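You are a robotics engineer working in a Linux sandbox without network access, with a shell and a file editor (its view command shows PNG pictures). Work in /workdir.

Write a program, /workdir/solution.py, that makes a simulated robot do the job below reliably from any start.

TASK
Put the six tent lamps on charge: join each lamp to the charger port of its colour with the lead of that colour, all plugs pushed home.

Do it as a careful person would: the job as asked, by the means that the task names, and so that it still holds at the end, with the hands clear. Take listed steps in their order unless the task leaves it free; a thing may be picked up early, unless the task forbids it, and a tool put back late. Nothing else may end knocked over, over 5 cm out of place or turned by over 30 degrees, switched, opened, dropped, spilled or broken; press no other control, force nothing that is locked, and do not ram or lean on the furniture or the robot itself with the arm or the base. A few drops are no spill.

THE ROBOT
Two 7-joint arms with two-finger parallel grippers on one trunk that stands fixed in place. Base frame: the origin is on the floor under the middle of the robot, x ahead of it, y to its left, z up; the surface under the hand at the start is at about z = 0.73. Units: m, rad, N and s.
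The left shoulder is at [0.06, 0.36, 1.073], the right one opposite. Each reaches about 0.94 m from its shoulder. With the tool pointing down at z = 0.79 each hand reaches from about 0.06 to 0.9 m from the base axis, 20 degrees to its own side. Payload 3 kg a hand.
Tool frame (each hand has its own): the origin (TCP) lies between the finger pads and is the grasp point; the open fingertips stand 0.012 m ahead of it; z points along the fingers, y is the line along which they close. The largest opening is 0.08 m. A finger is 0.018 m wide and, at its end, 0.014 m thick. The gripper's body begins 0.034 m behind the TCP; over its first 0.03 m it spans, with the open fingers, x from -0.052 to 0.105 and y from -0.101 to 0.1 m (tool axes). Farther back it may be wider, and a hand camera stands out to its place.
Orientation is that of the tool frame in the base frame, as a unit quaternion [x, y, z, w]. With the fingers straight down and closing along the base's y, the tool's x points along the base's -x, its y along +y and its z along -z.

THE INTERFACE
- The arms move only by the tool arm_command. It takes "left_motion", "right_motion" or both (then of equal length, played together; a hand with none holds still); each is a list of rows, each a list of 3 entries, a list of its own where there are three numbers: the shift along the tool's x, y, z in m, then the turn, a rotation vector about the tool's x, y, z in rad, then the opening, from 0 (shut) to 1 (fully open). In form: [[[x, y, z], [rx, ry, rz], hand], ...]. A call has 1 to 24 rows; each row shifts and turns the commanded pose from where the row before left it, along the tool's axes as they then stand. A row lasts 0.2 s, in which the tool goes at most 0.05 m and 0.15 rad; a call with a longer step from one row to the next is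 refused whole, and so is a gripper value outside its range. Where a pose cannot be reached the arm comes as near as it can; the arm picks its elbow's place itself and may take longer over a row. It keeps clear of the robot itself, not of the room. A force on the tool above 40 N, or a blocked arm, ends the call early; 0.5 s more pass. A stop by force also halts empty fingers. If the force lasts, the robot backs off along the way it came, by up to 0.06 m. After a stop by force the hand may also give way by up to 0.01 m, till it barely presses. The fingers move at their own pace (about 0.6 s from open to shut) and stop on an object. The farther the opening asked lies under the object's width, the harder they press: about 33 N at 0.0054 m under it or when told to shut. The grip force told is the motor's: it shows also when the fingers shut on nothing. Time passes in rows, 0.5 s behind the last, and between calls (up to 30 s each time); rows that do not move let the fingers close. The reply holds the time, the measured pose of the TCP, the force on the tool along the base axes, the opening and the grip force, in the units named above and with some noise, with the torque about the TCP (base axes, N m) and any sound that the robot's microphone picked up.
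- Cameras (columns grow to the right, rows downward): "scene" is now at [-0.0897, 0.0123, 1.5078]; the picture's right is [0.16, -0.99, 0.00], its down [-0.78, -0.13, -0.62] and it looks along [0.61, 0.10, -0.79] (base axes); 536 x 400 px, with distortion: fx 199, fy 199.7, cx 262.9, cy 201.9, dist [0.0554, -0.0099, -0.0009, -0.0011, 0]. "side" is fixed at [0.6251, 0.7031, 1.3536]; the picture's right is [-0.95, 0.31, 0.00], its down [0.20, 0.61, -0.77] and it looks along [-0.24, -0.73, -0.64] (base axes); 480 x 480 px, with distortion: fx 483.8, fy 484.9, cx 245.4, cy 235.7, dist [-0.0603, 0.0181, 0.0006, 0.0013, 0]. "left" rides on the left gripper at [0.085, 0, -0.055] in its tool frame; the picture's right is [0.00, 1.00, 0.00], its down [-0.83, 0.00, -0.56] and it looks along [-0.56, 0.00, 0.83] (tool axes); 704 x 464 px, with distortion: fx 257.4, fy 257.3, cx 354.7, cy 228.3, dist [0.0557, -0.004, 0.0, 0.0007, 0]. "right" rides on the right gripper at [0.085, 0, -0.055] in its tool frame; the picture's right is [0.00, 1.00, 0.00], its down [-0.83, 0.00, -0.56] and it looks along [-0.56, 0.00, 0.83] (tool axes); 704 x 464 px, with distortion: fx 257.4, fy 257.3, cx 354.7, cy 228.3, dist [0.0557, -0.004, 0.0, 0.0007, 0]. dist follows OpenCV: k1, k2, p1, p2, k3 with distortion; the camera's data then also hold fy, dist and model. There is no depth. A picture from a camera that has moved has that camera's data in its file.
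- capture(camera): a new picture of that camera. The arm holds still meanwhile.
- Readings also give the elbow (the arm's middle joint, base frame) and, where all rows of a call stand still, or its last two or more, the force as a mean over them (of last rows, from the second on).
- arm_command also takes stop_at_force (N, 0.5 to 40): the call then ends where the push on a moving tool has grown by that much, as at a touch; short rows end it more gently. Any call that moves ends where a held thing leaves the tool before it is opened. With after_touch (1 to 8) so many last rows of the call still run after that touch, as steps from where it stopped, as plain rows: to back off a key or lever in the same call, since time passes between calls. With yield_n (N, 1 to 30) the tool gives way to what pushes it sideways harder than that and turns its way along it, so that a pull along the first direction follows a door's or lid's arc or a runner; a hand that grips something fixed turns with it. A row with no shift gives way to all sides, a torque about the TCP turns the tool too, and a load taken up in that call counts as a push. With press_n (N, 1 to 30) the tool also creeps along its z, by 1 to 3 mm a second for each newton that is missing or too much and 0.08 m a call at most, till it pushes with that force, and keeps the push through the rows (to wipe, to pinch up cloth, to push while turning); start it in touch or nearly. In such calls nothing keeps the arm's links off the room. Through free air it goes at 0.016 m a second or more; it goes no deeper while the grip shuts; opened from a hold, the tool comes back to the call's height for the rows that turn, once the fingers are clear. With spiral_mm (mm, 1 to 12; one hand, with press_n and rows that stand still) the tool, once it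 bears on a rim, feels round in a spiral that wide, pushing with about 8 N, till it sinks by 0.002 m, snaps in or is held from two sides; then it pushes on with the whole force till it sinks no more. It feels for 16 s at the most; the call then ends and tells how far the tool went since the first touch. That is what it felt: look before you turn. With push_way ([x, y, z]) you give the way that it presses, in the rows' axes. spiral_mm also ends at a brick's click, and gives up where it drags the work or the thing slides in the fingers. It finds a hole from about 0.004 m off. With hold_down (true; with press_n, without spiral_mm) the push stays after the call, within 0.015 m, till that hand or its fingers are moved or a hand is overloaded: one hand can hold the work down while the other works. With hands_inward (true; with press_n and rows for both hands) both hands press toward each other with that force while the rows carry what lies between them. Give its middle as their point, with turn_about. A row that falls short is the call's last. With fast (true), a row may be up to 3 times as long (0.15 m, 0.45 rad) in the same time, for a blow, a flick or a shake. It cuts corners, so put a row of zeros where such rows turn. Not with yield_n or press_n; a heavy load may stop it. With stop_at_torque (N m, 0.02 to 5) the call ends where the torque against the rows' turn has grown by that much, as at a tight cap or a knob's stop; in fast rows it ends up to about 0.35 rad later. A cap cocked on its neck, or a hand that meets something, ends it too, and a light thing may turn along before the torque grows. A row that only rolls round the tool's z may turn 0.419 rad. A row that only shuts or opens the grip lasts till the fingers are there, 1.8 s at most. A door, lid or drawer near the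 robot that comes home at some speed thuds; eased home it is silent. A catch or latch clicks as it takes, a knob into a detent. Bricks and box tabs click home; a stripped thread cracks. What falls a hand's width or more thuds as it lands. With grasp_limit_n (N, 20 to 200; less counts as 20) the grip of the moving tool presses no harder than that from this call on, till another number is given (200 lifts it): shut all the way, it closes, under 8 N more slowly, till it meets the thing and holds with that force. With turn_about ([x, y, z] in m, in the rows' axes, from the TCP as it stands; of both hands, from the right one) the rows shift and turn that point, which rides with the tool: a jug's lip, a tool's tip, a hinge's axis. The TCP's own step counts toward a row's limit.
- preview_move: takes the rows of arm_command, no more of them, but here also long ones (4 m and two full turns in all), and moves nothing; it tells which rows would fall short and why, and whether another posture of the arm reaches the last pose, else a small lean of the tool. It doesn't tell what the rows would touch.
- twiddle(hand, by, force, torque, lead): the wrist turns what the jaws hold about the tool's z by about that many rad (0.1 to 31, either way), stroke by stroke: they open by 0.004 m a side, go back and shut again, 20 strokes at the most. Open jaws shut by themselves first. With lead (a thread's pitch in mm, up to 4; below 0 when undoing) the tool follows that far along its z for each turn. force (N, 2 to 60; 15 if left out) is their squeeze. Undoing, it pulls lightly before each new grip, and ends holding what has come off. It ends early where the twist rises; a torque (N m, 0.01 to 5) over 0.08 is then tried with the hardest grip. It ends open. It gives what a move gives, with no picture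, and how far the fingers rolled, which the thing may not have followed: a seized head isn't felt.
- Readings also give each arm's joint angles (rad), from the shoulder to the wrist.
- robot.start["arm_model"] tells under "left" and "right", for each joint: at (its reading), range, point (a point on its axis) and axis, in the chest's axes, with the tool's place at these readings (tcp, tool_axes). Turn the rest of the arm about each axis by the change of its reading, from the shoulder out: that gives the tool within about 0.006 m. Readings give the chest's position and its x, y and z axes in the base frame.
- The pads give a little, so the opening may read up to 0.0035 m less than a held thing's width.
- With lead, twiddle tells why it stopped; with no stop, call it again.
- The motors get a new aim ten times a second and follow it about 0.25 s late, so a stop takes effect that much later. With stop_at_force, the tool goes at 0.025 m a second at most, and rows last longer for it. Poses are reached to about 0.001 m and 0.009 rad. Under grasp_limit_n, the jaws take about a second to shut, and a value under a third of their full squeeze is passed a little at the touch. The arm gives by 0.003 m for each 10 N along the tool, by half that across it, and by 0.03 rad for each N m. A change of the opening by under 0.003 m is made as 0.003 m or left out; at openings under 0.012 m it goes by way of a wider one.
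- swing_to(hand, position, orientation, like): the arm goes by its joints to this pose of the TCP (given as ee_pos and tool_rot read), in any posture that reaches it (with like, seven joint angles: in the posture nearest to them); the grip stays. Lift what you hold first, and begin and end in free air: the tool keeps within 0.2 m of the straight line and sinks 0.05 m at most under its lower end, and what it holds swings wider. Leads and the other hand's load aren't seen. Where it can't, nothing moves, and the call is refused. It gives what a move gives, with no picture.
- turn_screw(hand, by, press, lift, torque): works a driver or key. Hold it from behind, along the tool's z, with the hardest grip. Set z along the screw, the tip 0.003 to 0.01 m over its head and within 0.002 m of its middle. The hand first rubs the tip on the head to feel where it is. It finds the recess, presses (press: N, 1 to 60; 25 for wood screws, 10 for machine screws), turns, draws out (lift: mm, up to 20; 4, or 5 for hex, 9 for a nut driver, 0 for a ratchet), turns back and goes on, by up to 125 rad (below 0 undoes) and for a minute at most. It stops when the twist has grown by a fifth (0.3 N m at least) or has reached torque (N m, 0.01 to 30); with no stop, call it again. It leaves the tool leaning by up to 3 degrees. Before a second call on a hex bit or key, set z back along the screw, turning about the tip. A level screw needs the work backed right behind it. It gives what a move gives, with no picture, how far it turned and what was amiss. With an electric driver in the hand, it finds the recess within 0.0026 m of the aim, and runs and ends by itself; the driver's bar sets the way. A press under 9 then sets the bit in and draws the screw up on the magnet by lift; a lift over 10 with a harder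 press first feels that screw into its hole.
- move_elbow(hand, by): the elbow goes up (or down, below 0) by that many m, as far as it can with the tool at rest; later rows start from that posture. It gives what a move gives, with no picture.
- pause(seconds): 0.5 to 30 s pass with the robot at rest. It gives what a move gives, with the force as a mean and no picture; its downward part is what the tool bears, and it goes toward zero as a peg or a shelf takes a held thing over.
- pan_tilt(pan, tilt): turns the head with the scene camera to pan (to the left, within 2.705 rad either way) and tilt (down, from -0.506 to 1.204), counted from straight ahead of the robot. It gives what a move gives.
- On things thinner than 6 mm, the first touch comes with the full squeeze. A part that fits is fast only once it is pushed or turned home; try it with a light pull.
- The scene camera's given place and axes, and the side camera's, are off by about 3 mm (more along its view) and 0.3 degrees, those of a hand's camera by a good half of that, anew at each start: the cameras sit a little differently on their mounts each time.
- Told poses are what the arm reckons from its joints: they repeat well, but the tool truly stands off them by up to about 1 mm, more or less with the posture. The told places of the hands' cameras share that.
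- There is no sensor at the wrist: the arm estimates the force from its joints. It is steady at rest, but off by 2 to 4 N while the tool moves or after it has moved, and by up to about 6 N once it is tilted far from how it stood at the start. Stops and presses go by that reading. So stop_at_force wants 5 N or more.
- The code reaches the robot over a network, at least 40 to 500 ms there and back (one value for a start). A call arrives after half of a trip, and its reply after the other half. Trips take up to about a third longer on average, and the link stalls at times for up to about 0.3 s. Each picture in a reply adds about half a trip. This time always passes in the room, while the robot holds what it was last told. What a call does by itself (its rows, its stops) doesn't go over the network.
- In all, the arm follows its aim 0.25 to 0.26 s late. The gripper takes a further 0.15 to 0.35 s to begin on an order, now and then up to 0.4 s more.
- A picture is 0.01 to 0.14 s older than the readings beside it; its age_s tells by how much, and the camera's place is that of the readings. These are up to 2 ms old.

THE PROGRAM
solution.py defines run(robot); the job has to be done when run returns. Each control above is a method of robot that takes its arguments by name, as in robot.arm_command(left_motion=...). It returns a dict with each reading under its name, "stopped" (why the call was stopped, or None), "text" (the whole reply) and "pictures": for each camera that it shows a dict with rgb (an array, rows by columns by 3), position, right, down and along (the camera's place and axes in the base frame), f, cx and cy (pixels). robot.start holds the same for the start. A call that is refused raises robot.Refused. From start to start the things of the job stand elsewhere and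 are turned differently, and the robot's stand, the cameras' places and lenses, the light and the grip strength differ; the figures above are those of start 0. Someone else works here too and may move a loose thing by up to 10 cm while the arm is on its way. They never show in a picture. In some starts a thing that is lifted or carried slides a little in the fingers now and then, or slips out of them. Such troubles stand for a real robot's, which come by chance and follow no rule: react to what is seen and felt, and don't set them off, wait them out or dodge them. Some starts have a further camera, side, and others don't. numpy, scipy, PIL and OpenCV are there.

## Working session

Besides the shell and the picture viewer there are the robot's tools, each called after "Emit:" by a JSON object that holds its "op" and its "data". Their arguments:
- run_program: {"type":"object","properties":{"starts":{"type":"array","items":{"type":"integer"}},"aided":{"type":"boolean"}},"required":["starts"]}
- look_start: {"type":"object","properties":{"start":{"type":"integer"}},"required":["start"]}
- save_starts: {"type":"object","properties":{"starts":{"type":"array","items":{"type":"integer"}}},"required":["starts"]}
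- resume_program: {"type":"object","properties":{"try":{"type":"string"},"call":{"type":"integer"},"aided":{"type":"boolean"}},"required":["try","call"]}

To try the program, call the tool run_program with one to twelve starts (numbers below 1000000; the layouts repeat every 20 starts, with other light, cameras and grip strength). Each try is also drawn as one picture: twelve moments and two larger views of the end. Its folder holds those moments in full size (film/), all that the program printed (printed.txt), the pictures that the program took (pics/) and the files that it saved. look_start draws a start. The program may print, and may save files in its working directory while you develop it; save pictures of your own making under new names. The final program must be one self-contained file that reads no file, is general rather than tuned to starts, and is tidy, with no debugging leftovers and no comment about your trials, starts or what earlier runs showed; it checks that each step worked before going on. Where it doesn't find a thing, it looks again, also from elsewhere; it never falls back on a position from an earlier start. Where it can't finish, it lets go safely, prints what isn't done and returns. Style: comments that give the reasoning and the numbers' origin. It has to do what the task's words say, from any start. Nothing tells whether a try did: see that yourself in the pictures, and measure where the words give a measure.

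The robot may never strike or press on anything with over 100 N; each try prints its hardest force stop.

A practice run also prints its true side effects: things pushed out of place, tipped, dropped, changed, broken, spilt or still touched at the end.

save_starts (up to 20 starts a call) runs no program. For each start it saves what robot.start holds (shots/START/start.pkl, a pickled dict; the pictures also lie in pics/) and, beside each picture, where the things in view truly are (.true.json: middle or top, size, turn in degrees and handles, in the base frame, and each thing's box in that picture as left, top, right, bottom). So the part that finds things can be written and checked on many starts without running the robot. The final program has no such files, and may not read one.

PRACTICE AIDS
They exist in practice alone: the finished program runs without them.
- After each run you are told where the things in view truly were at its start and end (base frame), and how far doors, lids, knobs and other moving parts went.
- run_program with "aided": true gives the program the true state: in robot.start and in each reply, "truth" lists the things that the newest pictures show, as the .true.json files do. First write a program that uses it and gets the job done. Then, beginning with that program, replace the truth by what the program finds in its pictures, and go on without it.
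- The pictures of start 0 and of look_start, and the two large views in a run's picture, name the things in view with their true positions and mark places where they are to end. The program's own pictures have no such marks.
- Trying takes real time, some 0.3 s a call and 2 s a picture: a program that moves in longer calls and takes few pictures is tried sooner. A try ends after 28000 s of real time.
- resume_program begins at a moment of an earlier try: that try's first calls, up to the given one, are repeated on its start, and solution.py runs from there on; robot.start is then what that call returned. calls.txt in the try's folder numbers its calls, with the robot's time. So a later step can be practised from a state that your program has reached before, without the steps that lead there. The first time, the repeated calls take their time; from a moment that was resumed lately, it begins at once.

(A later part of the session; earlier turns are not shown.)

```bash
cd /workdir; cat src/a_head.py src/b_view.py src/c_holes.py
```

```text
import functools
import itertools
from types import SimpleNamespace as Record

import cv2
import numpy as np
from scipy import ndimage, optimize, sparse, spatial
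from scipy.sparse import csgraph
from scipy.spatial.transform import Rotation

DEG = np.pi / 180
UP = np.array([0.0, 0.0, 1.0])
DOWN = np.diag([-1.0, 1.0, -1.0])       # tool axes with the fingers straight down
TABLE = 0.73


def turned(vector):
    return Rotation.from_rotvec(vector).as_matrix()


def heading(angle):
    return np.array([np.cos(angle), np.sin(angle), 0.0])


def wrapped(angle):
    return (angle + np.pi) % (2 * np.pi) - np.pi


def pose_at(point, yaw=0.0, pitch=0.0, roll=0.0):
    """A pose is x, y, z, yaw, pitch, roll. With all angles zero the fingers point down and
    close along y. Pitch above zero swings the fingertips toward the camera's side. Yaw is not
    wrapped, so a straight blend of two poses never turns the wrist through its stop."""
    return np.array([*point, yaw, pitch, roll], float)


def axes(pose):
    return Rotation.from_euler('ZXY', pose[[3, 5, 4]]).as_matrix() @ DOWN


def shifted(pose, shift):
    return pose + np.r_[shift, 0.0, 0.0, 0.0]


def blend(first, last, step=0.045, turn=0.14):
    """Poses from first (left out) to last, no farther apart than one row may go."""
    change = last - first
    count = max(np.linalg.norm(change[:3]) / step,
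                (np.linalg.norm(change[3:]) + 0.4 * min(abs(change[3]), abs(change[5]))
                 + 0.4 * abs(np.sin(last[5] + first[5])) * min(abs(change[3]), abs(change[4]))) / turn)
    count = max(1, int(np.ceil(count - 1e-9)))
    return [first + change * (i + 1) / count for i in range(count)]


# ---------------------------------------------------------------------------------- pictures

COLOURS = ('red', 'orange', 'yellow', 'green', 'blue', 'white')
CAMERA = np.array([0.085, 0.0, -0.055])      # the hand camera's place in the tool frame


def box_corners(xs, ys, zs):
    return np.array(list(itertools.product(xs, ys, zs)), float)


class Plan:
    """A square grid on a level plane; rows run along x and columns along y."""

    def __init__(self, low, high, cell=0.001):
        self.low, self.cell = np.array(low[:2], float), cell
        self.shape = tuple(np.ceil((np.array(high[:2]) - self.low) / cell).astype(int) + 1)

    def points(self, z):
        x, y = np.indices(self.shape) * self.cell
        return np.stack([x + self.low[0], y + self.low[1], np.full(self.shape, z)], -1)

    def place(self, index):
        return self.low + np.asarray(index) * self.cell

    def index(self, points):
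        return (np.asarray(points)[..., :2] - self.low) / self.cell

    def sample(self, layer, points, order=1, outside=0.0):
        return ndimage.map_coordinates(layer, np.moveaxis(self.index(points), -1, 0),
                                       order=order, cval=outside)


class View:
    """A picture of a hand camera with its geometry."""

    def __init__(self, picture, hand, tool, tool_axes, opening):
        self.hand, self.tool, self.tool_axes, self.opening = hand, tool, tool_axes, opening
        self.rgb = np.asarray(picture['rgb'], np.float32)
        self.focal = np.array([picture['f'], picture.get('fy', picture['f'])])
        self.centre = np.array([picture['cx'], picture['cy']])
        self.dist = np.array(picture.get('dist', np.zeros(5)), float)
        self.told = (np.array(picture['position'], float),
                     np.array([picture['right'], picture['down'], picture['along']], float))
        self.remount(np.zeros(6))
        self.clear = np.ones(self.rgb.shape[:2], np.uint8)
        self.clear[-36:] = 0                      # the edge of the palm
        for side in (1, -1):
            # A finger with 3 mm to spare: the pad, and the root that widens toward the palm.
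            inner = opening / 2 - 0.003
            self.hide(tool + np.r_[
                box_corners((-0.012, 0.012), (side * inner, side * (inner + 0.02)), (0.015,)),
                box_corners((-0.014, 0.016), (side * inner, side * (inner + 0.035)), (-0.04,))
            ] @ tool_axes.T)

    def remount(self, error):
        """Correct the told pose by the mount's error (a shift and a turn in camera axes)."""
        position, rows = self.told
        self.position = position + error[:3] @ rows
        self.rows = turned(error[3:]) @ rows

    def project(self, points):
        local = (np.asarray(points) - self.position) @ self.rows.T
        depth = np.maximum(local[..., 2], 1e-4)
        x, y = np.clip(local[..., 0] / depth, -2.5, 2.5), np.clip(local[..., 1] / depth, -2.5, 2.5)
        k1, k2, p1, p2, k3 = self.dist
        r2 = x * x + y * y
        held = np.minimum(r2, 3.0)                # the polynomial is valid inside the picture only
        gain = 1 + held * (k1 + held * (k2 + held * k3))
        return np.stack([x * gain + 2 * p1 * x * y + p2 * (r2 + 2 * x * x),
                         y * gain + p1 * (r2 + 2 * y * y) + 2 * p2 * x * y], -1) * self.focal + self.centre

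    def on_plane(self, pixel, z):
        matrix = np.array([[self.focal[0], 0, self.centre[0]], [0, self.focal[1], self.centre[1]], [0, 0, 1]])
        flat = cv2.undistortPoints(np.array(pixel, float).reshape(1, 1, 2), matrix, self.dist)
        ray = np.append(flat.ravel(), 1) @ self.rows
        return self.position + ray * (z - self.position[2]) / ray[2]

    def hide(self, corners, mask=None):
        """Blank out the convex body with these corners."""
        ahead = corners[(corners - self.position) @ self.rows[2] > 0.005]
        if len(ahead) >= 3:
            outline = cv2.convexHull(self.project(ahead).round().astype(np.int32))
            cv2.fillConvexPoly(self.clear if mask is None else mask, outline, 0)

    def warp(self, points, mask=None):
        """The colours seen at a 2-D array of points, and which of these points are in sight."""
        pixels = self.project(points).astype(np.float32)
        return (cv2.remap(self.rgb, pixels, None, cv2.INTER_LINEAR, borderMode=cv2.BORDER_REPLICATE),
                cv2.remap(self.clear if mask is None else mask, pixels, None, cv2.INTER_NEAREST) > 0)


# ----------------------------------------------------------------------------------- colours

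# Hue (degrees) and chroma of the five paints, relative to the grey of the table.
PAINT = {'red': (0, 0.85), 'orange': (31, 1.0), 'yellow': (55, 0.88), 'green': (137, 0.6), 'blue': (222, 1.05)}


def ramp(value, low, high):
    return np.clip((value - low) / (high - low), 0.0, 1.0)


def table_grey(view):
    """The table is most of what is pale below the horizon; its colour is the white balance."""
    rows, columns = np.indices(view.clear.shape)[:, ::4, ::4]
    rays = np.dstack([(np.dstack([columns, rows]) - view.centre) / view.focal, np.ones(rows.shape)]) @ view.rows
    pixels = view.rgb[::4, ::4][(view.clear[::4, ::4] > 0) & (rays[..., 2] < -0.25)]
    high, low = pixels.max(1), pixels.min(1)
    pale = pixels[(high - low < 0.33 * high) & (high > 60)]
    return np.median(pale if len(pale) > 200 else pixels, axis=0).astype(np.float32)


def paint_layers(rgb, grey, light=1.0):
    """How much each pixel (0 to 1) shows each colour; light is the table's local brightness."""
    relative = (rgb / grey).astype(np.float32)
    hue, saturation, value = np.moveaxis(cv2.cvtColor(relative, cv2.COLOR_RGB2HSV), -1, 0)
    away = np.array([np.abs((hue - own + 180) % 360 - 180) for own, _ in PAINT.values()])
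    nearest = np.where(away.min(0) < 40, away.argmin(0), -1)
    chroma = saturation * value / light
    layers = {name: (nearest == i) * ramp(chroma / full, 0.17, 0.5) * ramp(saturation, 0.15, 0.25)
              for i, (name, (_, full)) in enumerate(PAINT.items())}
    # White is about 1.5 times as bright as the table, unless the sensor clips before that.
    top = np.minimum(1.5, 252 / (grey.max() * light))
    layers['white'] = (ramp(relative.min(-1) / light, 1 + 0.2 * (top - 1), 1 + 0.7 * (top - 1))
                       * (1 - ramp(saturation, 0.17, 0.25)))
    return {name: layer.astype(np.float32) for name, layer in layers.items()}


# ------------------------------------------------------------------------------------- holes

# Height of the face round a hole, and radius of its painted disc.
FACE = {'port': TABLE + 0.069, 'lamp': TABLE + 0.094}
DISC = {'port': 0.0145, 'lamp': 0.026}


def circle(radius, count=16):
    return radius * np.array([heading(a) for a in np.arange(count) * 2 * np.pi / count])


def find_holes(view, grey):
    """Open holes in sight: a dark dot in an evenly painted disc. Gives {(kind, colour): pixel}."""
    level = (FACE['port'] + FACE['lamp']) / 2
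    reach = np.clip(4 * (view.position[2] - level), 0.01, 0.42)     # a flatter view shows no dot
    plan = Plan(view.position - reach, view.position + reach)
    rgb, seen = view.warp(plan.points(level))
    bright = cv2.GaussianBlur(rgb.max(-1), (0, 0), 1.0)
    rim = np.zeros((15, 15), np.uint8)
    cv2.circle(rim, (7, 7), 7, 1, 1)
    depth = 1 - bright / np.maximum(cv2.erode(bright, rim), 1)
    peaks = (depth > 0.15) & (depth == cv2.dilate(depth, np.ones((9, 9), np.uint8))) & seen
    found = {}
    for index in np.argwhere(peaks):
        pixel = view.project(np.append(plan.place(index), level))
        for kind, radius in DISC.items():
            centre = view.on_plane(pixel, FACE[kind])
            colours, visible = view.warp(centre + np.array([circle(r) for r in (0.007, 0.72 * radius, 1.25 * radius)]))
            if not visible[0].all() or visible.mean() < 0.75:
                continue
            paint = np.median(colours[0], axis=0)
            alike = np.linalg.norm(colours - paint, axis=-1) < 0.17 * np.linalg.norm(paint)
            inside, outside = alike[:2][visible[:2]].mean(), alike[2][visible[2]].mean()
            layers = paint_layers(paint[None, None], grey)
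            colour = max(layers, key=lambda name: layers[name][0, 0])
            # The disc has to end where one of its kind ends. A port has the charger's dark top
            # all round it; a lamp seen at a slant shows its painted side along half of its rim.
            ends = outside < 0.6 if kind == 'lamp' else outside < 0.4 and ((colours[2] / grey).max(-1) < 1.1).mean() > 0.6
            score = inside - 0.5 * outside
            if inside > 0.85 and ends and layers[colour][0, 0] > 0.5 and score > found.get((kind, colour), (0,))[0]:
                found[kind, colour] = (score, dot_centre(view, centre))
    return {key: view.project(point) for key, (_, point) in found.items()}


def dot_centre(view, point):
    """The middle of the dark dot near this point, to a fraction of a pixel."""
    for _ in range(3):
        points = Plan(point - 0.0055, point + 0.0055, 0.00025).points(point[2])
        bright = view.warp(points)[0].sum(-1)
        inside = np.linalg.norm(points - point, axis=-1) < 0.0052
        weight = np.maximum(0.88 * np.percentile(bright[inside], 80) - bright, 0) * inside + 1e-9
        point = np.tensordot(weight, points, 2) / weight.sum()
    return point


def adjust(sightings):
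    """Fit the holes and the errors of both cameras' mounts to sightings (view, key, pixel).

    The mounts are off by about 2 mm and 0.2 degrees. Views with the wrist turned differently
    separate that from the holes' places. Gives the holes and each hand's correction."""
    keys = sorted({key for _, key, _ in sightings})
    first = {}
    for key in keys:                              # the sighting that most others agree with
        places = np.array([view.on_plane(pixel, FACE[key[0]]) for view, k, pixel in sightings[::-1] if k == key])
        first[key] = places[(spatial.distance.cdist(places, places) < 0.012).sum(1).argmax()]
    sightings = [(view, key, pixel) for view, key, pixel in sightings
                 if np.linalg.norm(view.on_plane(pixel, FACE[key[0]]) - first[key]) < 0.012]
    views = {view for view, _, _ in sightings}
    spread = np.tile([0.0015] * 3 + [0.003] * 3, 2)

    def unpack(x):
        mounts = dict(zip(('left', 'right'), (x[:12] * spread).reshape(2, 6)))
        for view in views:
            view.remount(mounts[view.hand])
        return {key: first[key] + 0.001 * np.append(x[12 + 2 * i:14 + 2 * i], 0) for i, key in enumerate(keys)}, mounts

    def misfit(x):
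        holes, _ = unpack(x)
        return np.concatenate([x[:12]] + [(view.project(holes[key]) - pixel) / 0.5 for view, key, pixel in sightings])

    return unpack(optimize.least_squares(misfit, np.zeros(12 + 2 * len(keys)), loss='soft_l1', f_scale=2.0).x)
```

```bash
cd /workdir; cat src/d_table.py src/e_rig.py src/f_grasps.py
```

```text
# ------------------------------------------------------------------------ the charger and lamps

class Block:
    """An upright box on the table, round a point: so far in front, behind and to each side."""

    def __init__(self, origin, yaw, front, back, half, top):
        self.origin, self.top = np.append(origin[:2], 0), top
        self.rows = turned(UP * yaw).T
        self.low, self.high = np.array([-front, -half, TABLE]), np.array([back, half, top])

    def corners(self, spare=0.0):
        return self.origin + box_corners(*zip(self.low - spare, self.high + spare)) @ self.rows

    def gap(self, points):
        """Distance of points from the box, below zero inside it."""
        local = (points - self.origin) @ self.rows.T
        out = np.maximum(self.low - local, local - self.high)
        return np.linalg.norm(np.maximum(out, 0), axis=-1) + np.minimum(out.max(-1), 0)


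def row_yaw(holes):
    """The direction square to the line of ports, away from the robot."""
    ports = np.array([point for (kind, _), point in holes.items() if kind == 'port'])
    return -np.arctan(np.polyfit(ports[:, 1], ports[:, 0], 1)[0])


def row_blocks(holes, filled):
    """The charger, the lamps in their racks, and the plugs that stand in them."""
    ports = np.array([point for (kind, _), point in holes.items() if kind == 'port'])
    blocks = [Block(ports.mean(0), row_yaw(holes), 0.029, 0.075, 0.12, FACE['port'])]
    for key, point in holes.items():
        if key[0] == 'lamp':
            blocks += [Block(point, 0, 0.029, 0.029, 0.029, FACE['lamp']),
                       Block(point, 0, 0.042, 0.042, 0.046, TABLE + 0.022)]
        if key in filled:
            blocks.append(Block(point, 0, 0.007, 0.007, 0.007, point[2] + 0.04))
    return blocks


def table_outline(views, point):
    """Corners of as much of the table as the views show: the grey surface round this point."""
    plan = Plan(point - [0.45, 0.95, 0], point + [0.45, 0.95, 0], 0.002)
    wood = np.zeros(plan.shape, np.uint8)
    for view in views:
        rgb, seen = view.warp(plan.points(TABLE))
        relative = cv2.GaussianBlur(rgb, (0, 0), 1.0) / table_grey(view)
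        high, low = relative.max(-1), relative.min(-1)
        wood |= seen & (high - low < 0.13 * high) & (low > 0.62) & (high < 1.45)
    wood = cv2.morphologyEx(wood, cv2.MORPH_OPEN, np.ones((5, 5), np.uint8))
    wood = cv2.morphologyEx(wood, cv2.MORPH_CLOSE, np.ones((9, 9), np.uint8))
    parts, _ = ndimage.label(cv2.morphologyEx(wood, cv2.MORPH_OPEN, np.ones((21, 21), np.uint8)))
    largest = np.bincount(parts[parts > 0]).argmax()
    inner = ndimage.binary_erosion(parts == largest, iterations=3)
    return plan.place(cv2.convexHull(np.argwhere(inner).astype(np.int32))[:, 0])


# ----------------------------------------------------------------------------- leads on the table

# A plug, along its axis from the middle of its body: pin, body (13 mm square), strain relief.
PIN_TIP, BODY, RELIEF, PLUG_HALF = 0.023, 0.0138, 0.024, 0.0065
LYING = TABLE + PLUG_HALF
CABLE_LENGTH = 0.43


class TableMap:
    """What lies on the table, from one or more views, drawn at the height of a lying plug's axis."""

    def __init__(self, views, blocks, outline, plan):
        self.plan = plan
        points = plan.points(LYING)
        inside = np.zeros(plan.shape, np.uint8)
        cv2.fillConvexPoly(inside, plan.index(outline)[:, ::-1].round().astype(np.int32), 1)
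        best = np.full(plan.shape, np.inf)
        self.layers = {colour: np.zeros(plan.shape, np.float32) for colour in COLOURS}
        self.eye = np.zeros(plan.shape + (3,), np.float32)
        self.rgb = np.zeros(plan.shape + (3,), np.float32)
        for view in views:
            clear = view.clear.copy()
            for block in blocks:
                view.hide(block.corners(0.002), clear)
            rgb, seen = view.warp(points, clear)
            sight = points - view.position
            cost = np.linalg.norm(sight, axis=-1) ** 2 / -sight[..., 2]
            seen &= (inside > 0) & (cost < 0.8)
            if not seen.any():
                continue
            grey = table_grey(view)
            # Shading and vignetting change slowly. The upper quartile over 0.1 m follows them,
            # and neither the leads nor their shadows.
            bright = (rgb / grey).min(-1)
            skip = round(0.005 / plan.cell)
            coarse = np.where(seen, bright, np.median(bright[seen]))[::skip, ::skip]
            light = cv2.resize(ndimage.percentile_filter(coarse, 72, size=21), plan.shape[::-1]).clip(0.5)
            use = seen & (cost < best)
            for colour, layer in paint_layers(rgb, grey, light).items():
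                self.layers[colour][use] = layer[use]
            best[use], self.eye[use], self.rgb[use] = cost[use], view.position, rgb[use]
        self.seen = np.isfinite(best)
        self.inland = ndimage.distance_transform_edt(inside) * plan.cell

    def leads(self, without=None):
        return np.minimum(sum(layer for colour, layer in self.layers.items() if colour != without), 1)

    def crowd(self, colour):
        """How much of the other leads lies within a finger's reach of each place."""
        return cv2.GaussianBlur(self.leads(without=colour), (0, 0), 0.018 / self.plan.cell)

    def lumps(self, layer):
        """The plugs without their cables: what a 9 mm disc fits into."""
        size = round(0.009 / self.plan.cell) | 1
        return cv2.morphologyEx(layer, cv2.MORPH_OPEN, cv2.getStructuringElement(cv2.MORPH_ELLIPSE, (size, size)))

    def share(self, layer, point, yaw, along, across):
        """How much of two mirrored strips beside a point is covered in this layer."""
        u, v = np.meshgrid(np.linspace(*along, 15), np.outer((1, -1), np.linspace(*across, 12)))
        return self.plan.sample(layer, point + u[..., None] * heading(yaw) + v[..., None] * heading(yaw + np.pi / 2)).mean()

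    def solids(self):
        """Each lead's pixels, without colour fringes and without the white pins of the others."""
        solids = {}
        for colour, layer in self.layers.items():
            mask = cv2.GaussianBlur(layer, (0, 0), 1.0) > 0.35
            parts, _ = ndimage.label(mask, np.ones((3, 3)))
            solids[colour] = mask & (np.bincount(parts.ravel())[parts] > (110 if colour == 'white' else 50))
        return solids

    def others(self, colour):
        return np.any([self.solids[name] for name in COLOURS if name != colour], axis=0)

    def lie(self, colour):
        """How this lead lies among the others. Each one that passes over it cuts its picture in two."""
        own, others = self.solids[colour], self.others(colour)
        joined = ndimage.binary_dilation(own, iterations=4) & ~ndimage.binary_dilation(others) | own
        pieces, _ = ndimage.label(np.pad(joined | ~self.seen, 1, constant_values=True), np.ones((3, 3)))
        pieces = pieces[1:-1, 1:-1]
        touching = np.unique(pieces[own & ndimage.binary_dilation(others, iterations=4)])
        return Record(touched=len(touching) > 0, covered=max(len(touching) - 1, 0),
                      centre=self.plan.place(np.argwhere(own).mean(0) if own.any() else 0),
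                      free=lambda point: (pieces[own] == self.plan.sample(pieces, point[None], order=0)).mean())

    def cable_points(self, colour):
        """Points along the middle of this lead's cable, each with the cable's direction."""
        layer, cell = self.layers[colour], self.plan.cell
        thin = (cv2.GaussianBlur(layer, (0, 0), 0.0015 / cell) > 0.45) & (cv2.GaussianBlur(layer, (0, 0), 0.0055 / cell) < 0.45)
        cells = self.plan.place(np.argwhere(thin & (self.inland > 0.02)))
        found = []
        for place in cells:
            if all(np.linalg.norm(place - point[:2]) > 0.005 for point, _ in found):
                near = cells[np.linalg.norm(cells - place, axis=1) < 0.009]
                if len(near) * cell ** 2 > 0.000035:      # 12 mm of cable at the least
                    spread, ways = np.linalg.eigh(np.cov(near.T))
                    if spread[1] > 4 * spread[0]:
                        found.append((np.append(near.mean(0), TABLE), np.arctan2(ways[1, 1], ways[0, 1])))
        return found

    def plug_misfit(self, colour, spot, eye):
        """Seen minus expected outline of a plug at spot = (x, y, direction of its pin)."""
        u, v = np.mgrid[-0.029:0.0281:0.001, -0.012:0.0121:0.001]
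        along, across = heading(spot[2])[:2], heading(spot[2] + np.pi / 2)[:2]
        # Seen at a slant, the body's sides add to its outline, evenly about its middle.
        slant = (spot[:2] - eye[:2]) / (eye[2] - LYING)
        sideways, endways = abs(slant @ across), abs(slant @ along)
        round_gain = np.hypot(1, sideways)
        half = 0.0035 * (1 + sideways) + 0.003 * round_gain

        def bar(low, high, width):
            return np.prod([ramp(d, -0.0012, 0.0012) for d in (u - low, high - u, width - abs(v))], axis=0)

        shape = np.maximum.reduce([bar(-BODY - 0.005 * endways, BODY + 0.004 * endways, half),
                                   bar(-RELIEF, 0, (0.0045 + 0.13 * (u + BODY)) * round_gain),
                                   bar(-0.04, 0, 0.002 * round_gain)])
        pin = bar(BODY - 0.002, PIN_TIP, 0.0023 * round_gain) * (1 - shape)
        points = spot[:2] + u[..., None] * along + v[..., None] * across
        own = self.plan.sample(self.layers[colour], points)
        white = own if colour == 'white' else self.plan.sample(self.layers['white'], points)
        other = sum(self.plan.sample(self.layers[c], points) for c in PAINT if c != colour) + white * (colour != 'white')
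        misfit = (own - shape - (pin if colour == 'white' else 0)) * (1 - 0.6 * shape * np.minimum(other, 1))
        # The lead's other plug may lie right beside this one; then that side's surplus counts less.
        flanks = [(side * v > 0) * (abs(u) < BODY) * (1 - shape) for side in (1, -1)]
        lopsided = np.subtract(*((own * flank).sum() / (flank.sum() + 1) for flank in flanks))
        misfit[(misfit > 0) & (np.sign(lopsided) * v > 0.005)] *= 1 - 0.7 * ramp(abs(lopsided), 0.15, 0.4)
        return np.append(misfit, 0.7 * pin * (1 - white)) / np.sqrt((shape ** 2).sum())

    def fit_plug(self, colour, spot, eye):
        """The plug that fits best near a spot. The steps of 0.3 mm that probe the slope span the picture's grain."""
        scale = np.array([0.001, 0.001, 0.07])
        fit = optimize.least_squares(lambda x: self.plug_misfit(colour, spot + (x - 10) * scale, eye),
                                     np.full(3, 10.0), diff_step=0.03, xtol=2e-3, ftol=1e-3, max_nfev=20)
        x, y, yaw = spot + (fit.x - 10) * scale
        return Record(colour=colour, point=np.array([x, y, LYING]), yaw=wrapped(yaw), quality=1 - 2 * fit.cost)

    def plugs(self, colour, count):
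        """The best fits of a lying plug of this colour, at most count of them."""
        # Blurred this much, a cable keeps 0.3 of its colour, a plug 0.75 and two side by side 0.95.
        skip = round(0.003 / self.plan.cell)
        thick = (cv2.GaussianBlur(self.layers[colour], (0, 0), 0.0055 / self.plan.cell) * self.seen)[::skip, ::skip]
        cells = np.argwhere((thick > 0.5) & (thick > 0.8 * ndimage.maximum_filter(thick, 7)))
        guesses = [(np.append(self.plan.place(index), yaw), self.eye[tuple(index)])
                   for index in skip * cells[np.argsort(-thick[tuple(cells.T)])[:120]] for yaw in np.arange(24) * np.pi / 12]
        tried = []
        for spot, eye in sorted(guesses, key=lambda guess: (self.plug_misfit(colour, *guess) ** 2).sum()):
            if len(tried) < 10 and all(np.hypot(*(spot - other)[:2]) > 0.007 or abs(wrapped(spot - other)[2]) > 40 * DEG for other, _ in tried):
                tried.append((spot, eye))
        found, taken = [], np.full((1, 3), np.inf)
        for plug in sorted((self.fit_plug(colour, *guess) for guess in tried), key=lambda plug: -plug.quality):
            body = plug.point + np.outer((-0.009, 0, 0.009), heading(plug.yaw))
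            if plug.quality > 0.65 and spatial.distance.cdist(body, taken).min() > 0.0105:
                found, taken = found + [plug], np.r_[taken, body]
        return found[:count]


# ---------------------------------------------------------------------------------- the robot

SIDE = {'left': 1, 'right': -1}
OTHER = {'left': 'right', 'right': 'left'}
FULL_OPENING = 0.08
# Shoulder to wrist: 0.72 m with the arm straight and 0.18 m with the elbow at its stop, less a margin.
REACH, FOLDED = 0.70, 0.21

# The hand as spheres (x, y, z, radius) in the tool frame: the edges of the palm, the box on its
# back, the camera and the wrist.
HAND_BODY = np.array(
    [(x * s, y, z, 0.0) for y in np.linspace(-0.1, 0.1, 21) for s in (1, -1)
     for x, z in ((0.018, -0.034), (0.03, -0.055), (0.032, -0.08), (0.032, -0.1))]
    + [(-0.052, y, z, 0.0) for y in (-0.017, 0.017) for z in (-0.046, -0.07, -0.1)]
    + [(*CAMERA, 0.024), (0, 0, -0.13, 0.048), (0, 0, -0.17, 0.05), (0, 0, -0.22, 0.06)])


def hand_gap(pose, blocks, opening=0.02):
    """The least distance between the hand at this pose and the blocks."""
    fingers = [(0, s * (opening / 2 + 0.007), z, 0.011) for s in (1, -1) for z in (0.004, -0.015)]
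    body = np.r_[HAND_BODY, fingers]
    points = pose[:3] + body[:, :3] @ axes(pose).T
    return min((block.gap(points) - body[:, 3]).min() for block in blocks)


def camera_pose(place, yaw, pitch):
    """The pose that puts the hand's camera at this place."""
    pose = pose_at(place, yaw, pitch)
    return shifted(pose, -axes(pose) @ CAMERA)


def parked(hand):
    """High and to the side, out of the other hand's way."""
    return pose_at([0.4, 0.55 * SIDE[hand], 1.1], 0, 20 * DEG)


class Setback(Exception):
    """A step did not work; the job goes on from a new look at the table."""


class Rig:
    """Absolute poses on top of the robot's relative rows."""

    def __init__(self, robot):
        self.robot, self.reading = robot, robot.start
        self.aim = {hand: np.zeros(6) for hand in SIDE}
        self.aim = {hand: self.pose(hand) for hand in SIDE}
        self.opening = {hand: FULL_OPENING for hand in SIDE}
        self.mount = {hand: np.zeros(6) for hand in SIDE}
        self.shoulder = {hand: np.add(robot.start['chest position'], robot.start['arm_model'][hand]['point'][1])
                         for hand in SIDE}
        self.posture = {hand: robot.start[hand + '_joint angles'] for hand in SIDE}
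        self.sounds = []

    def call(self, control, **arguments):
        """Use a control and keep its reply. False if it was refused, in which case nothing moved."""
        try:
            self.reading = control(**arguments)
        except self.robot.Refused:
            return False
        self.sounds += [line for line in self.reading['text'].splitlines() if line.startswith('heard')]
        return True

    def heard(self, sound, since):
        return any(sound in line for line in self.sounds[since:])

    def pose(self, hand):
        """The measured pose, with the yaw on the same turn as the aim's."""
        yaw, roll, pitch = (Rotation.from_quat(self.reading[hand + '_tool_rot'])
                            * Rotation.from_matrix(DOWN)).as_euler('ZXY')
        return pose_at(self.reading[hand + '_ee_pos'], self.aim[hand][3] + wrapped(yaw - self.aim[hand][3]), pitch, roll)

    def width(self, hand):
        return self.reading[hand + '_grip_width']

    def force(self, hand):
        return np.array(self.reading[hand + '_ft_force'])

    def stretch(self, hand, pose):
        """From shoulder to wrist, which is 0.207 m behind the TCP and 0.088 m to the side."""
        fingers = axes(pose)[:, 2]
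        span = pose[:3] - 0.207 * fingers - self.shoulder[hand]
        return np.hypot(span @ fingers, np.linalg.norm(np.cross(span, fingers)) - 0.088)

    def in_reach(self, hand, pose, farthest=REACH - 0.02):
        """A pose in free air, moved toward the shoulder or away from it till the arm can take it."""
        outward = (pose[:3] - self.shoulder[hand]) * [1, 1, 0]
        for _ in range(60):
            stretch = self.stretch(hand, pose)
            if FOLDED < stretch < farthest:
                break
            pose = shifted(pose, (0.005 if stretch <= FOLDED else -0.005) * outward / np.linalg.norm(outward))
        return pose

    def row(self, hand, first, last):
        frame = axes(first)
        return [((last - first)[:3] @ frame).tolist(),
                Rotation.from_matrix(frame.T @ axes(last)).as_rotvec().tolist(),
                float(self.opening[hand] / FULL_OPENING)]

    def steps(self, hand, way, step=0.045):
        """Poses one row apart along a way, which bends round the shoulder where it comes too near."""
        poses = [self.aim[hand]]
        for first, last in zip((self.aim[hand], *way), way):
            for pose in blend(first, last, step):
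                poses += blend(poses[-1], self.in_reach(hand, pose, np.inf), 0.049)
        return poses

    def play(self, tracks, **options):
        """Run lists of poses, one row apart. False if something stopped a hand on its way."""
        length = max(map(len, tracks.values()))
        tracks = {hand: poses + poses[-1:] * (length - len(poses)) for hand, poses in tracks.items()}
        for at in range(0, length - 1, 24):
            parts = {hand: poses[at:at + 25] for hand, poses in tracks.items()}
            motions = {hand + '_motion': [self.row(hand, a, b) for a, b in zip(poses, poses[1:])]
                       for hand, poses in parts.items()}
            if not self.call(self.robot.arm_command, **motions, **options):
                return False
            self.aim.update({hand: poses[-1] for hand, poses in parts.items()})
            # Rows count from the commanded pose, which the robot resets where it is held up.
            short = [hand for hand in parts if self.reading['stopped'] or f'{hand} hand out of reach' in self.reading['text']]
            self.aim.update({hand: self.pose(hand) for hand in short})
            if short:
                return False
        return True

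    def move(self, hand, *way, step=0.045, **options):
        return self.play({hand: self.steps(hand, way, step)}, **options)

    def move_both(self, ways):
        return self.play({hand: self.steps(hand, way) for hand, way in ways.items()})

    def glide(self, hand, pose):
        """Move with a smooth start and stop. A hanging lead swings with a period of 1.4 s; a
        raised-cosine speed over three periods leaves about 1 % of the way as swing."""
        first = self.aim[hand]
        time = np.linspace(0, 1, 1 + max(20, 2 * len(blend(first, pose))))[1:]
        return self.move(hand, *(first + share * (pose - first) for share in time - np.sin(2 * np.pi * time) / (2 * np.pi)))

    def grip(self, hand, opening):
        """Gives the width that results. A stop by force halts the fingers, so they are told again."""
        for _ in range(3):
            self.opening[hand] = opening
            if self.play({hand: [self.aim[hand]] * 2}):
                break
        return self.width(hand)

    def swing_out_elbow(self, hand):
        """With the elbow upright, tilting the fingers forward bends the wrist back to its stop.
        With the elbow off to one side, the wrist rolls over instead and keeps 0.4 rad in hand."""
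        line = self.aim[hand][:3] - self.shoulder[hand]
        aside = np.cross(line, self.reading[hand + '_elbow'] - self.shoulder[hand])[2] / np.hypot(*line[:2])
        if abs(aside) < 0.18:
            self.call(self.robot.move_elbow, hand=hand, by=-0.09)

    def rise(self, hand, height):
        """Go straight up. If the elbow has strayed so low that it bars the way, raise it first."""
        for _ in range(3):
            aim = self.aim[hand]
            if aim[2] > height - 0.005 or self.move(hand, self.in_reach(hand, shifted(aim, (height - aim[2]) * UP))):
                return
            self.call(self.robot.move_elbow, hand=hand, by=0.2)

    def settle(self, hand, pose):
        """Go to a pose high in free air, in the upright posture that the arm had at the start. This
        pose is absolute, so it also ends the drift that relative rows gather at every stop."""
        if self.call(self.robot.swing_to, hand=hand, position=pose[:3].tolist(), like=self.posture[hand],
                     orientation=Rotation.from_matrix(axes(pose)).as_quat().tolist()):
            self.aim[hand] = pose
            if self.reading['stopped']:
                self.aim[hand] = self.pose(hand)
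        else:
            self.move(hand, pose)

    def look(self, hand):
        pose = self.pose(hand)
        view = View(self.robot.capture(camera=hand)['pictures'][hand], hand, pose[:3], axes(pose), self.width(hand))
        view.remount(self.mount[hand])
        return view


# ------------------------------------------------------------------------------ ways to take hold

# A lying plug is taken with the fingers leaning 45 degrees over its cable. Leaning 45 degrees the
# other way then stands it upright, so no regrasp is needed. More lean would put the palm on the
# table. Less lean needs less room behind the plug, but lowers the camera at the hole.
LEANS = (45 * DEG, 35 * DEG)
PLUG_OPENING, CABLE_OPENING = 0.02, 0.028
# What the shut jaws read. A plug is held across its flats or its corners; between these lies a plug
# with a cable caught beside it. A cable sinks into the pads, but reads wide if it is held askew.
PLUG_WIDTHS = ((0.0105, 0.0145), (0.016, 0.0185))
CABLE_WIDTHS = ((0.0002, 0.02),)
CLEARANCE = 0.006
# How far ahead of a grasp the fingers come down clear of the pin of a plug that lies beside it.
RUN_UP = 0.042


def wrist_yaw(hand, yaw):
    """The turn of this yaw that the wrist can do: 200 degrees inward, 160 outward."""
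    return SIDE[hand] * (wrapped(SIDE[hand] * yaw + 20 * DEG) - 20 * DEG)


def plug_grasp(hand, point, yaw, lean):
    """The fingertips' lowest edge is 1 mm over the table. The pads sit 6 mm behind the body's middle,
    so that the fingertips are still 4 mm off the face when the plug is home."""
    return pose_at([*(point - 0.006 * heading(yaw))[:2], TABLE + 0.016], wrist_yaw(hand, yaw + np.pi), lean)


def cable_grasp(hand, point, yaw, pitch):
    """The fingertips' lowest edge, 12 mm ahead of the TCP, comes down on the table beside the cable."""
    pose = pose_at(point - 0.0005 * UP, wrist_yaw(hand, yaw), pitch)
    return shifted(pose, -axes(pose) @ [-0.009 * np.sign(pitch), 0, 0.012])


def rake_pose(hand, point, way, pitch):
    """The shut fingertips' lowest edge leads, 0.7 mm over the table: under the middle of a 4 mm cable."""
    return cable_grasp(hand, point + 0.0012 * UP, way + np.pi, pitch)


def backed_off(pose, distance):
    """Back along the fingers, and a little higher."""
    return shifted(pose, distance * (0.3 * UP - 0.8 * axes(pose)[:, 2]))


def hold_of(plug, pose):
    """How a lying plug sits in a hand that has closed on it: the jaws centre it between them."""
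    return Record(tip=(plug.point + PIN_TIP * heading(plug.yaw) - pose[:3]) @ axes(pose) * [1, 0, 1], lean=pose[4])


USUAL_HOLD = hold_of(Record(point=LYING * UP, yaw=0.0), plug_grasp('left', LYING * UP, 0.0, LEANS[0]))


def upright(hold, place):
    """The pose that holds a plug upright with its tip at this place."""
    pose = pose_at(place, 0, hold.lean - 90 * DEG)
    return shifted(pose, -axes(pose) @ hold.tip)


def room(pose, blocks):
    """The hand's least distance from the blocks at a grasp and on its way there."""
    return min(hand_gap(backed_off(pose, distance), blocks) for distance in (0, 0.03, 0.06))
```

```bash
cd /workdir; sed -n 1,330p src/g_job.py
```

```text
# ------------------------------------------------------------------------------------ the job

HOLES = [(kind, colour) for colour in COLOURS for kind in FACE]
PIN = PIN_TIP - BODY
AT_LATCH = 0.005                           # how far a pin goes in before the latch resists
HANG = np.array([0.05, 0.0, -0.455])       # the lower plug's tip, from a level hand that holds the upper one
# Where the pin tries for its hole. The hole catches it from 2 mm off. The jaws centre the plug
# along y, so the doubt is mostly along x.
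PECKS = 0.003 * np.array([(0, 0, 0), (1, 0, 0), (-1, 0, 0), (2, 0, 0), (-2, 0, 0), (0, 1, 0), (0, -1, 0),
                          (1, 1, 0), (1, -1, 0), (-1, -1, 0), (-1, 1, 0), (3, 0, 0)])
ROUNDS = 36                                # three for each plug


def mate(key):
    """The hole for the other end of the same lead."""
    return 'lamp' if key[0] == 'port' else 'port', key[1]


class Job:
    def __init__(self, robot):
        self.rig = Rig(robot)
        self.holes, self.filled, self.doubtful = {}, set(), set()
        self.failures, self.spots = [], {colour: [] for colour in COLOURS}
        self.holding = None

    # ---- looking

    def look_from(self, middle, apart, height, yaw, pitch):
        """A picture from each hand, the cameras so far to either side of a point."""
        rig = self.rig
        rig.move_both({hand: [rig.in_reach(hand, camera_pose([middle[0], middle[1] + side * apart, height], side * yaw, pitch))]
                       for hand, side in SIDE.items()})
        return [rig.look(hand) for hand in SIDE]

    def look_down(self, shift=(-0.06, 0.0), apart=0.2):
        """Both hands look straight down from 0.34 m, one on each half of the table."""
        return self.look_from(self.middle[:2] + shift, apart, TABLE + 0.34, 0, 32 * DEG)

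    def look_at_row(self):
        """The hands stand in front of the row, so that the fingers hide none of it."""
        return self.look_from(self.middle[:2] - [0.04, 0], 0.18, TABLE + 0.33, 0, 14 * DEG)

    def find_row(self):
        """Find the twelve holes and the table, and calibrate the hand cameras on the holes."""
        rig, views, sightings = self.rig, [], []

        def survey(*where):
            for view in self.look_from(*where):
                views.append(view)
                sightings.extend((view, key, pixel) for key, pixel in find_holes(view, table_grey(view)).items())
            if sightings:
                self.holes, rig.mount = adjust(sightings)
            return [point for (kind, _), point in self.holes.items() if kind == 'port']

        rig.opening = {hand: PLUG_OPENING for hand in SIDE}
        for middle in ((0.6, 0.0), (0.45, 0.1), (0.72, -0.1), (0.72, 0.15), (0.45, -0.15)):
            ports = survey(middle, 0.2, TABLE + 0.4, 0, 12 * DEG)
            if len(ports) >= 4:
                break
        else:
            raise Setback('the charger was not found')
        middle = np.mean(ports, axis=0)[:2]
        survey(middle - [0.01, 0], 0.2, TABLE + 0.32, 70 * DEG, 20 * DEG)
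        for shift in ((-0.04, 0), (-0.08, 0.06), (-0.01, -0.06), (-0.08, -0.06), (-0.01, 0.06)):
            ports = survey(middle + shift, 0.18, TABLE + 0.31, 0, 14 * DEG)
            if all(sum(seen == key for _, seen, _ in sightings) >= 2 for key in HOLES):
                break
        self.middle = np.mean(ports, axis=0)
        views += self.look_down()
        self.outline = table_outline(views, self.middle)
        self.grey = {view.hand: table_grey(view) for view in views[-2:]}      # for views that show no table
        return views[-2:]

    def blocks(self):
        return row_blocks(self.holes, self.filled)

    def table_map(self, views):
        """From beyond the table's edge to the row, and a lead's length past the outer lamps."""
        return TableMap(views, self.blocks(), self.outline, Plan(self.middle - [0.34, 0.62, 0], self.middle + [0.04, 0.62, 0]))

    def review_holes(self, views):
        """A hole that shows open has no plug in it, and one that shows elsewhere has been moved."""
        for view in views:
            for key, pixel in find_holes(view, table_grey(view)).items():
                point = view.on_plane(pixel, FACE[key[0]])
                off = np.linalg.norm(point - self.holes.get(key, point + UP))
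                if key in self.filled and off < 0.003:
                    self.filled.remove(key)
                elif key not in self.filled and 0.006 < off < 0.12:
                    self.holes[key] = point

    # ---- choosing

    def strain(self, hand, pose):
        """A cost for poses near the end of the arm's reach or of the wrist's turn."""
        stretch = self.rig.stretch(hand, pose)
        if not FOLDED + 0.005 < stretch < REACH:
            return np.inf
        return ramp(stretch, 0.55, REACH) + ramp(-stretch, -0.3, -FOLDED) + 1.5 * ramp(SIDE[hand] * pose[3], 100 * DEG, 140 * DEG)

    def history(self, hand, key, point):
        """A cost for trying again what has failed with this lead at this place."""
        return sum(3 if hand == failed.hand else 1.5 for failed in self.failures
                   if failed.key[1] == key[1] and np.linalg.norm((failed.at - point)[:2]) < 0.015)

    def hole_strain(self, hand, key):
        return self.strain(hand, upright(USUAL_HOLD, self.holes[key] - PIN * UP))

    def plug_options(self, table, plugs, key):
        """Ways to take a plug: straight down on it, or along the table from in front of its pin,
        which pushes a neighbouring plug back out of the way."""
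        leads, blocks = table.leads(), self.blocks()
        lumps = table.lumps(leads)
        cables = leads * (cv2.dilate(lumps, np.ones((5, 5), np.uint8)) < 0.3)
        for plug, run_up in itertools.product(plugs, (0, RUN_UP)):
            landing = plug.point + run_up * heading(plug.yaw)
            # A cable is in the way only under the fingertips, a plug under their slanting sides too.
            clutter = (5 * table.share(leads, landing, plug.yaw, (-0.01, 0.006), (0.0115, 0.025))
                       + 8 * table.share(lumps, landing, plug.yaw, (-0.02, 0.013), (0.0115, 0.026))
                       + 10 * table.share(table.leads(without=plug.colour), plug.point, plug.yaw, (-RELIEF, BODY - 0.002), (0, 0.006)))
            if run_up:
                clutter += 0.7 + 10 * table.share(cables, plug.point, plug.yaw, (-0.01, run_up), (0.008, 0.025))
            partner = next((other.point for other in plugs if other is not plug), plug.point)
            for hand, lean in itertools.product(SIDE, LEANS):
                grasps = [plug_grasp(hand, point, plug.yaw, lean) for point in (plug.point, landing)]
                gap = min(room(grasp, blocks) for grasp in grasps)
                if gap > CLEARANCE:
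                    cost = (max(self.strain(hand, grasp) for grasp in grasps) + self.hole_strain(hand, key) + self.history(hand, key, landing)
                            + clutter + 2 * (1 - plug.quality) + LEANS[0] - lean + 0.5 * ramp(-gap, -0.025, 0))
                    yield Record(cost=cost, step=self.connect, hand=hand, key=key, at=landing, plug=plug, lean=lean,
                                 run_up=run_up, partner=partner)

    def taking(self, point, yaw, key):
        """The least strain with which a hand could take a plug from here to its hole."""
        return min(self.strain(hand, plug_grasp(hand, point, yaw, LEANS[1])) + self.hole_strain(hand, key) for hand in SIDE)

    def rake_options(self, table, plugs, key):
        """Ways to push a plug into the open, by its cable just behind it."""
        leads, blocks = table.leads(), self.blocks()
        others = ndimage.binary_dilation(table.others(key[1]), iterations=8).astype(np.float32)
        for plug, (point, yaw), side in itertools.product(plugs, table.cable_points(key[1]), (1, -1)):
            behind, aside = (plug.point - point) @ heading(plug.yaw), np.cross(heading(plug.yaw), plug.point - point)[2]
            if not 0.04 < behind < 0.065 or abs(aside) > 0.3 * behind:
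                continue
            way = plug.yaw + wrapped(2 * (yaw - plug.yaw)) / 2 + side * np.pi / 2
            start = point - 0.006 * heading(way)
            clutter = 20 * table.share(leads, start - 0.005 * heading(way), way, (-0.006, 0.006), (0, 0.015))
            for far in (0.04, 0.06, 0.08, 0.1, 0.12):
                end, turn = plug.point + far * heading(way), plug.yaw + side * far / 0.3
                # The leg swings about the lead's bend, and would shove along whatever lies in its way.
                pin, bend = plug.point + PIN_TIP * heading(plug.yaw), plug.point - 0.2 * heading(plug.yaw)
                swept = np.linspace(np.linspace(pin, pin + (far + 0.015) * heading(way), 12), bend, 20)[:15]
                shoved = table.plan.sample(others, swept).max() + any(
                    0 < (other.point - plug.point) @ heading(way) and np.linalg.norm(other.point - plug.point) < far + 0.04
                    for other in plugs if other is not plug)
                cost = (1.5 + clutter + 3 * far + min(self.taking(end, turn, key), 9) + 4 * shoved
                        + 6 * ramp(-table.plan.sample(table.inland, end[None])[0], -0.08, -0.03))
                if cost < 12:
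                    cost += 4 * ramp(-room(plug_grasp('left', end, turn, LEANS[0]), blocks), -0.03, 0.01)
                    for hand in SIDE:
                        pose = rake_pose(hand, start, way, -21 * DEG)
                        if hand_gap(pose, blocks, 0) > CLEARANCE:
                            yield Record(cost=cost + self.strain(hand, pose) + self.history(hand, key, point) + 0.2 * abs(pose[3]),
                                         step=self.rake, hand=hand, key=key, at=point, way=way, far=far)

    def cable_options(self, table, plugs, key):
        leads, blocks, rated = table.leads(), self.blocks(), []
        for point, yaw in table.cable_points(key[1]):
            # The shorter end is at least as long as the way to the nearest plug.
            shorter = min((np.linalg.norm(point - plug.point) - RELIEF for plug in plugs), default=0.02)
            second_strand = table.share(leads, point, yaw, (-0.005, 0.005), (0.005, 0.012))
            for askew in np.radians([0, 25, -25, 42, -42, 58, -58]) if shorter > 0.01 else ():
                beside = table.share(leads, point, yaw + askew, (-0.007, 0.007), (0.011, 0.029))
                for hand, turn, pitch in itertools.product(SIDE, (0, np.pi), (-12 * DEG, -21 * DEG)):
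                    grasp = cable_grasp(hand, point, yaw + askew + turn, pitch)
                    cost = (3.5 + self.strain(hand, grasp) + self.history(hand, key, point) + 8 * (beside + second_strand) + 1.2 * askew ** 2
                            + 0.2 * abs(grasp[3]) + 0.5 * abs(pitch) + 0.5 * ramp(-shorter, -0.2, 0))
                    rated.append(Record(cost=cost, step=self.move_lead, hand=hand, key=key, at=point, grasp=grasp,
                                        length=CABLE_LENGTH - shorter))
        rated = sorted((option for option in rated if np.isfinite(option.cost)), key=lambda option: option.cost)
        gaps = ((hand_gap(option.grasp, blocks, CABLE_OPENING), option) for option in rated)
        for gap, option in itertools.islice((pair for pair in gaps if pair[0] > CLEARANCE), 30):
            option.cost += ramp(-gap, -0.02, 0)
            yield option

    def first_end_options(self, table, colour):
        """Ways to begin a lead. One that lies under others would drag them along, so it waits.

        Where leads are woven, one has to come out from under. Its bend stays a hook, so the best plug
        is one from which more than half of the lead lies bare; lifting it by the cable is the worst."""
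        key, plugs, lie = ('port', colour), table.plugs(colour, 2), table.lie(colour)
        options = list(self.plug_options(table, plugs, key))
        for option in options if lie.covered else ():
            option.cost += 3 * ramp(-lie.free(option.plug.point), -0.6, -0.4) + self.way_out(option, lie).cost
        if min((option.cost for option in options), default=np.inf) > 2.5:
            for option in itertools.chain(self.rake_options(table, plugs, key), self.cable_options(table, plugs, key)):
                option.cost += 2 * lie.touched + 4 * bool(lie.covered)
                options.append(option)
        laying = {hand: self.free_spot(table, colour, hand).cost for hand in {option.hand for option in options}}
        for option in options:
            option.cost += (1.5 + 0.5 * lie.covered) * bool(lie.covered) + laying[option.hand]
        return options

    def second_end_options(self, table, key):
        """Ways to finish a lead. Another one that lies across it would be carried onto the lamps."""
        plugs, covered = table.plugs(key[1], 1), bool(table.lie(key[1]).covered)
        options = list(self.plug_options(table, plugs, key))
        for option in options:
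            option.cost += 6 * covered
        if key[0] == 'lamp':
            port = self.holes[mate(key)]
            options += [Record(cost=3 + 1.5 * len(self.spots[key[1]]) + self.hole_strain(hand, mate(key)) + self.history(hand, key, port),
                               step=self.lay_again, hand=hand, key=mate(key), at=port,
                               partner=plugs[0].point if plugs else port) for hand in SIDE]
        return options

    def next_step(self, table):
        """The cheapest step. A lead with one end plugged in is finished first, as it lies on top."""
        wanted = [key for key in HOLES if key not in self.filled and key in self.holes and mate(key) in self.holes]
        options = [option for key in wanted if mate(key) in self.filled for option in self.second_end_options(table, key)]
        if min((option.cost for option in options), default=np.inf) > 11:
            options = [option for key in wanted if key[0] == 'port' and mate(key) not in self.filled
                       for option in self.first_end_options(table, key[1])]
        return min((option for option in options if option.cost < 16), key=lambda option: option.cost, default=None)

    def way_out(self, option, lie):
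        """The place to which a covered lead is drawn before it is lifted: along the row and away from
        its other plug, by its whole length if the hand can reach so far."""
        for far in np.linspace(0.42, 0, 8):
            point = np.array([np.clip(lie.centre[0], self.middle[0] - 0.19, self.middle[0] - 0.13),
                              option.partner[1] + np.copysign(far, lie.centre[1] - option.partner[1]), TABLE + 0.1])
            if abs(point[1] - self.middle[1]) < 0.55 and self.rig.stretch(option.hand, pose_at(point - HANG)) < REACH - 0.02:
                break
        return Record(cost=8 * (0.42 - far), point=point)

    def free_spot(self, table, colour, hand):
        """A place for this hand to lay a plug, from which either hand can take it to its lamp.

        It lies well to one side of the port: from straight in front, the cable would loop over the
        hand and hang across its own hole. The cable draws the plug about 25 mm toward the port."""
        port, blocks = self.holes['port', colour], self.blocks()
        crowd, spots = table.crowd(colour), []
        for ahead, aside, side in itertools.product((0.19, 0.205, 0.22), (0.13, 0.155, 0.18), (1, -1)):
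            point, yaw = np.array([port[0] - ahead, port[1] + side * aside, LYING]), np.arctan2(side * aside, -ahead)
            lying = point - 0.025 * heading(yaw)
            taker = self.taking(lying, yaw, ('lamp', colour))
            gap = room(plug_grasp(hand, lying, yaw, LEANS[1]), blocks)
            inland = table.plan.sample(table.inland, point[None])[0]
            busy = table.plan.sample(crowd, lying[None])[0]
            used = sum(2 * (earlier.side == side) + (np.linalg.norm(point - earlier.point) < 0.04) for earlier in self.spots[colour])
            cost = (min(taker, 5) + min(self.strain(hand, pose_at(point - HANG + 0.03 * UP)), 3) + 10 * busy + 0.7 * used
                    + 1.5 * ramp(-gap, -0.04, 0) + 2 * ramp(-inland, -0.055, -0.015) + 3 * abs(aside - 0.15))
            spots.append(Record(cost=cost, point=point, yaw=yaw, side=side))
        return min(spots, key=lambda spot: spot.cost)

    def free_line(self, table, colour, hand, length):
        """The ends of a line for this hand to lay a whole lead along, its plugs toward the middle.

        The plugs land up to 45 mm to either side of it. At 0.175 m before the row that leaves room
        for the palm beside the row, and keeps the lead from sliding over the table's edge."""
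        crowd = table.crowd(colour)
        lines = [np.linspace([0, start, 0], [0, start + length, 0], 8) * SIDE[hand] + [self.middle[0] - 0.175, self.middle[1], TABLE]
                 for start in (0.08, 0.12, 0.04, 0.16, 0.0, 0.2, -0.04)]
        line = min(lines, key=lambda points: 10 * np.average(table.plan.sample(crowd, points), weights=range(8, 0, -1))
                   + min(self.strain(hand, plug_grasp(hand, points[0], -SIDE[hand] * np.pi / 2, LEANS[0])), 3))
        return line[0], line[-1]

    # ---- taking hold and carrying

    def must(self, done, what):
        if not done:
            raise Setback(what)

    def approach(self, hand, pose, opening):
        """Come down to a pose from above the standing cables, while the other hand makes room."""
        rig, other = self.rig, OTHER[hand]
        rig.opening[hand] = opening
        above = rig.in_reach(hand, shifted(pose, (TABLE + 0.24 - pose[2]) * UP))
        self.must(rig.move_both({other: [parked(other)], hand: [above, pose]}), 'the hand could not get there')

    def feel_to(self, hand, grasp):
        """Go the last of the way to a grasp slowly, and stop at a touch."""
        rig = self.rig
        if not rig.move(hand, grasp, step=0.002, stop_at_force=8):
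            self.must(np.linalg.norm((rig.pose(hand) - grasp)[:3]) < 0.005, 'something is under the fingers')
            rig.move(hand, shifted(rig.aim[hand], 0.0005 * UP))       # so that the fingers don't scrape

    def feel_down(self, hand, grasp, distance=0.02):
        self.must(self.rig.move(hand, backed_off(grasp, distance)), 'the hand could not get down')
        self.feel_to(hand, grasp)

    def close(self, hand, widths):
        """Close, and check by the width what the jaws have."""
        width = self.rig.grip(hand, 0)
        self.must(any(low < width < high for low, high in widths), 'the jaws closed on the wrong width')
        self.holding = widths

    def carry(self, hand, *way, smooth=False, step=0.045):
        rig = self.rig
        way = [rig.in_reach(hand, pose) for pose in way]
        done = rig.glide(hand, *way) if smooth else rig.move(hand, *way, step=step)
        self.must(rig.width(hand) > self.holding[0][0], 'the lead slipped out')
        self.must(done, 'the hand was held up')

    def close_up(self, hand, point):
        return TableMap([self.rig.look(hand)], self.blocks(), self.outline, Plan(point - 0.06, point + 0.06, 0.0005))

    def same_plug(self, hand, plug, within):
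        """The plug as the hand sees it now, or None if it is not about where it was."""
        seen = [other for other in self.close_up(hand, plug.point).plugs(plug.colour, 2)
                if np.linalg.norm(other.point - plug.point) < within and abs(wrapped(other.yaw - plug.yaw)) < 25 * DEG
                and abs((other.point - plug.point) @ heading(plug.yaw + np.pi / 2)) < 0.01]
        return min(seen, key=lambda other: np.linalg.norm(other.point - plug.point), default=None)

    def cable_shift(self, hand, colour, point):
        """From a point of a cable to where the hand sees the cable now."""
        shift = min((seen - point for seen, _ in self.close_up(hand, point).cable_points(colour)), key=np.linalg.norm, default=UP)
        self.must(np.linalg.norm(shift) < 0.008, 'the cable is not where it was')
        return shift

    def pick_plug(self, option):
        """Take a lying plug. It is looked at from close by, and once more between the fingers,
        because the hand can shift it by its cable on the way there."""
        rig, hand, plug = self.rig, option.hand, option.plug

        def grasp(ahead=0.0):
            pose = plug_grasp(hand, plug.point + ahead * heading(plug.yaw), plug.yaw, option.lean)
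            pose[3] = rig.aim[hand][3] + wrapped(pose[3] - rig.aim[hand][3])
```

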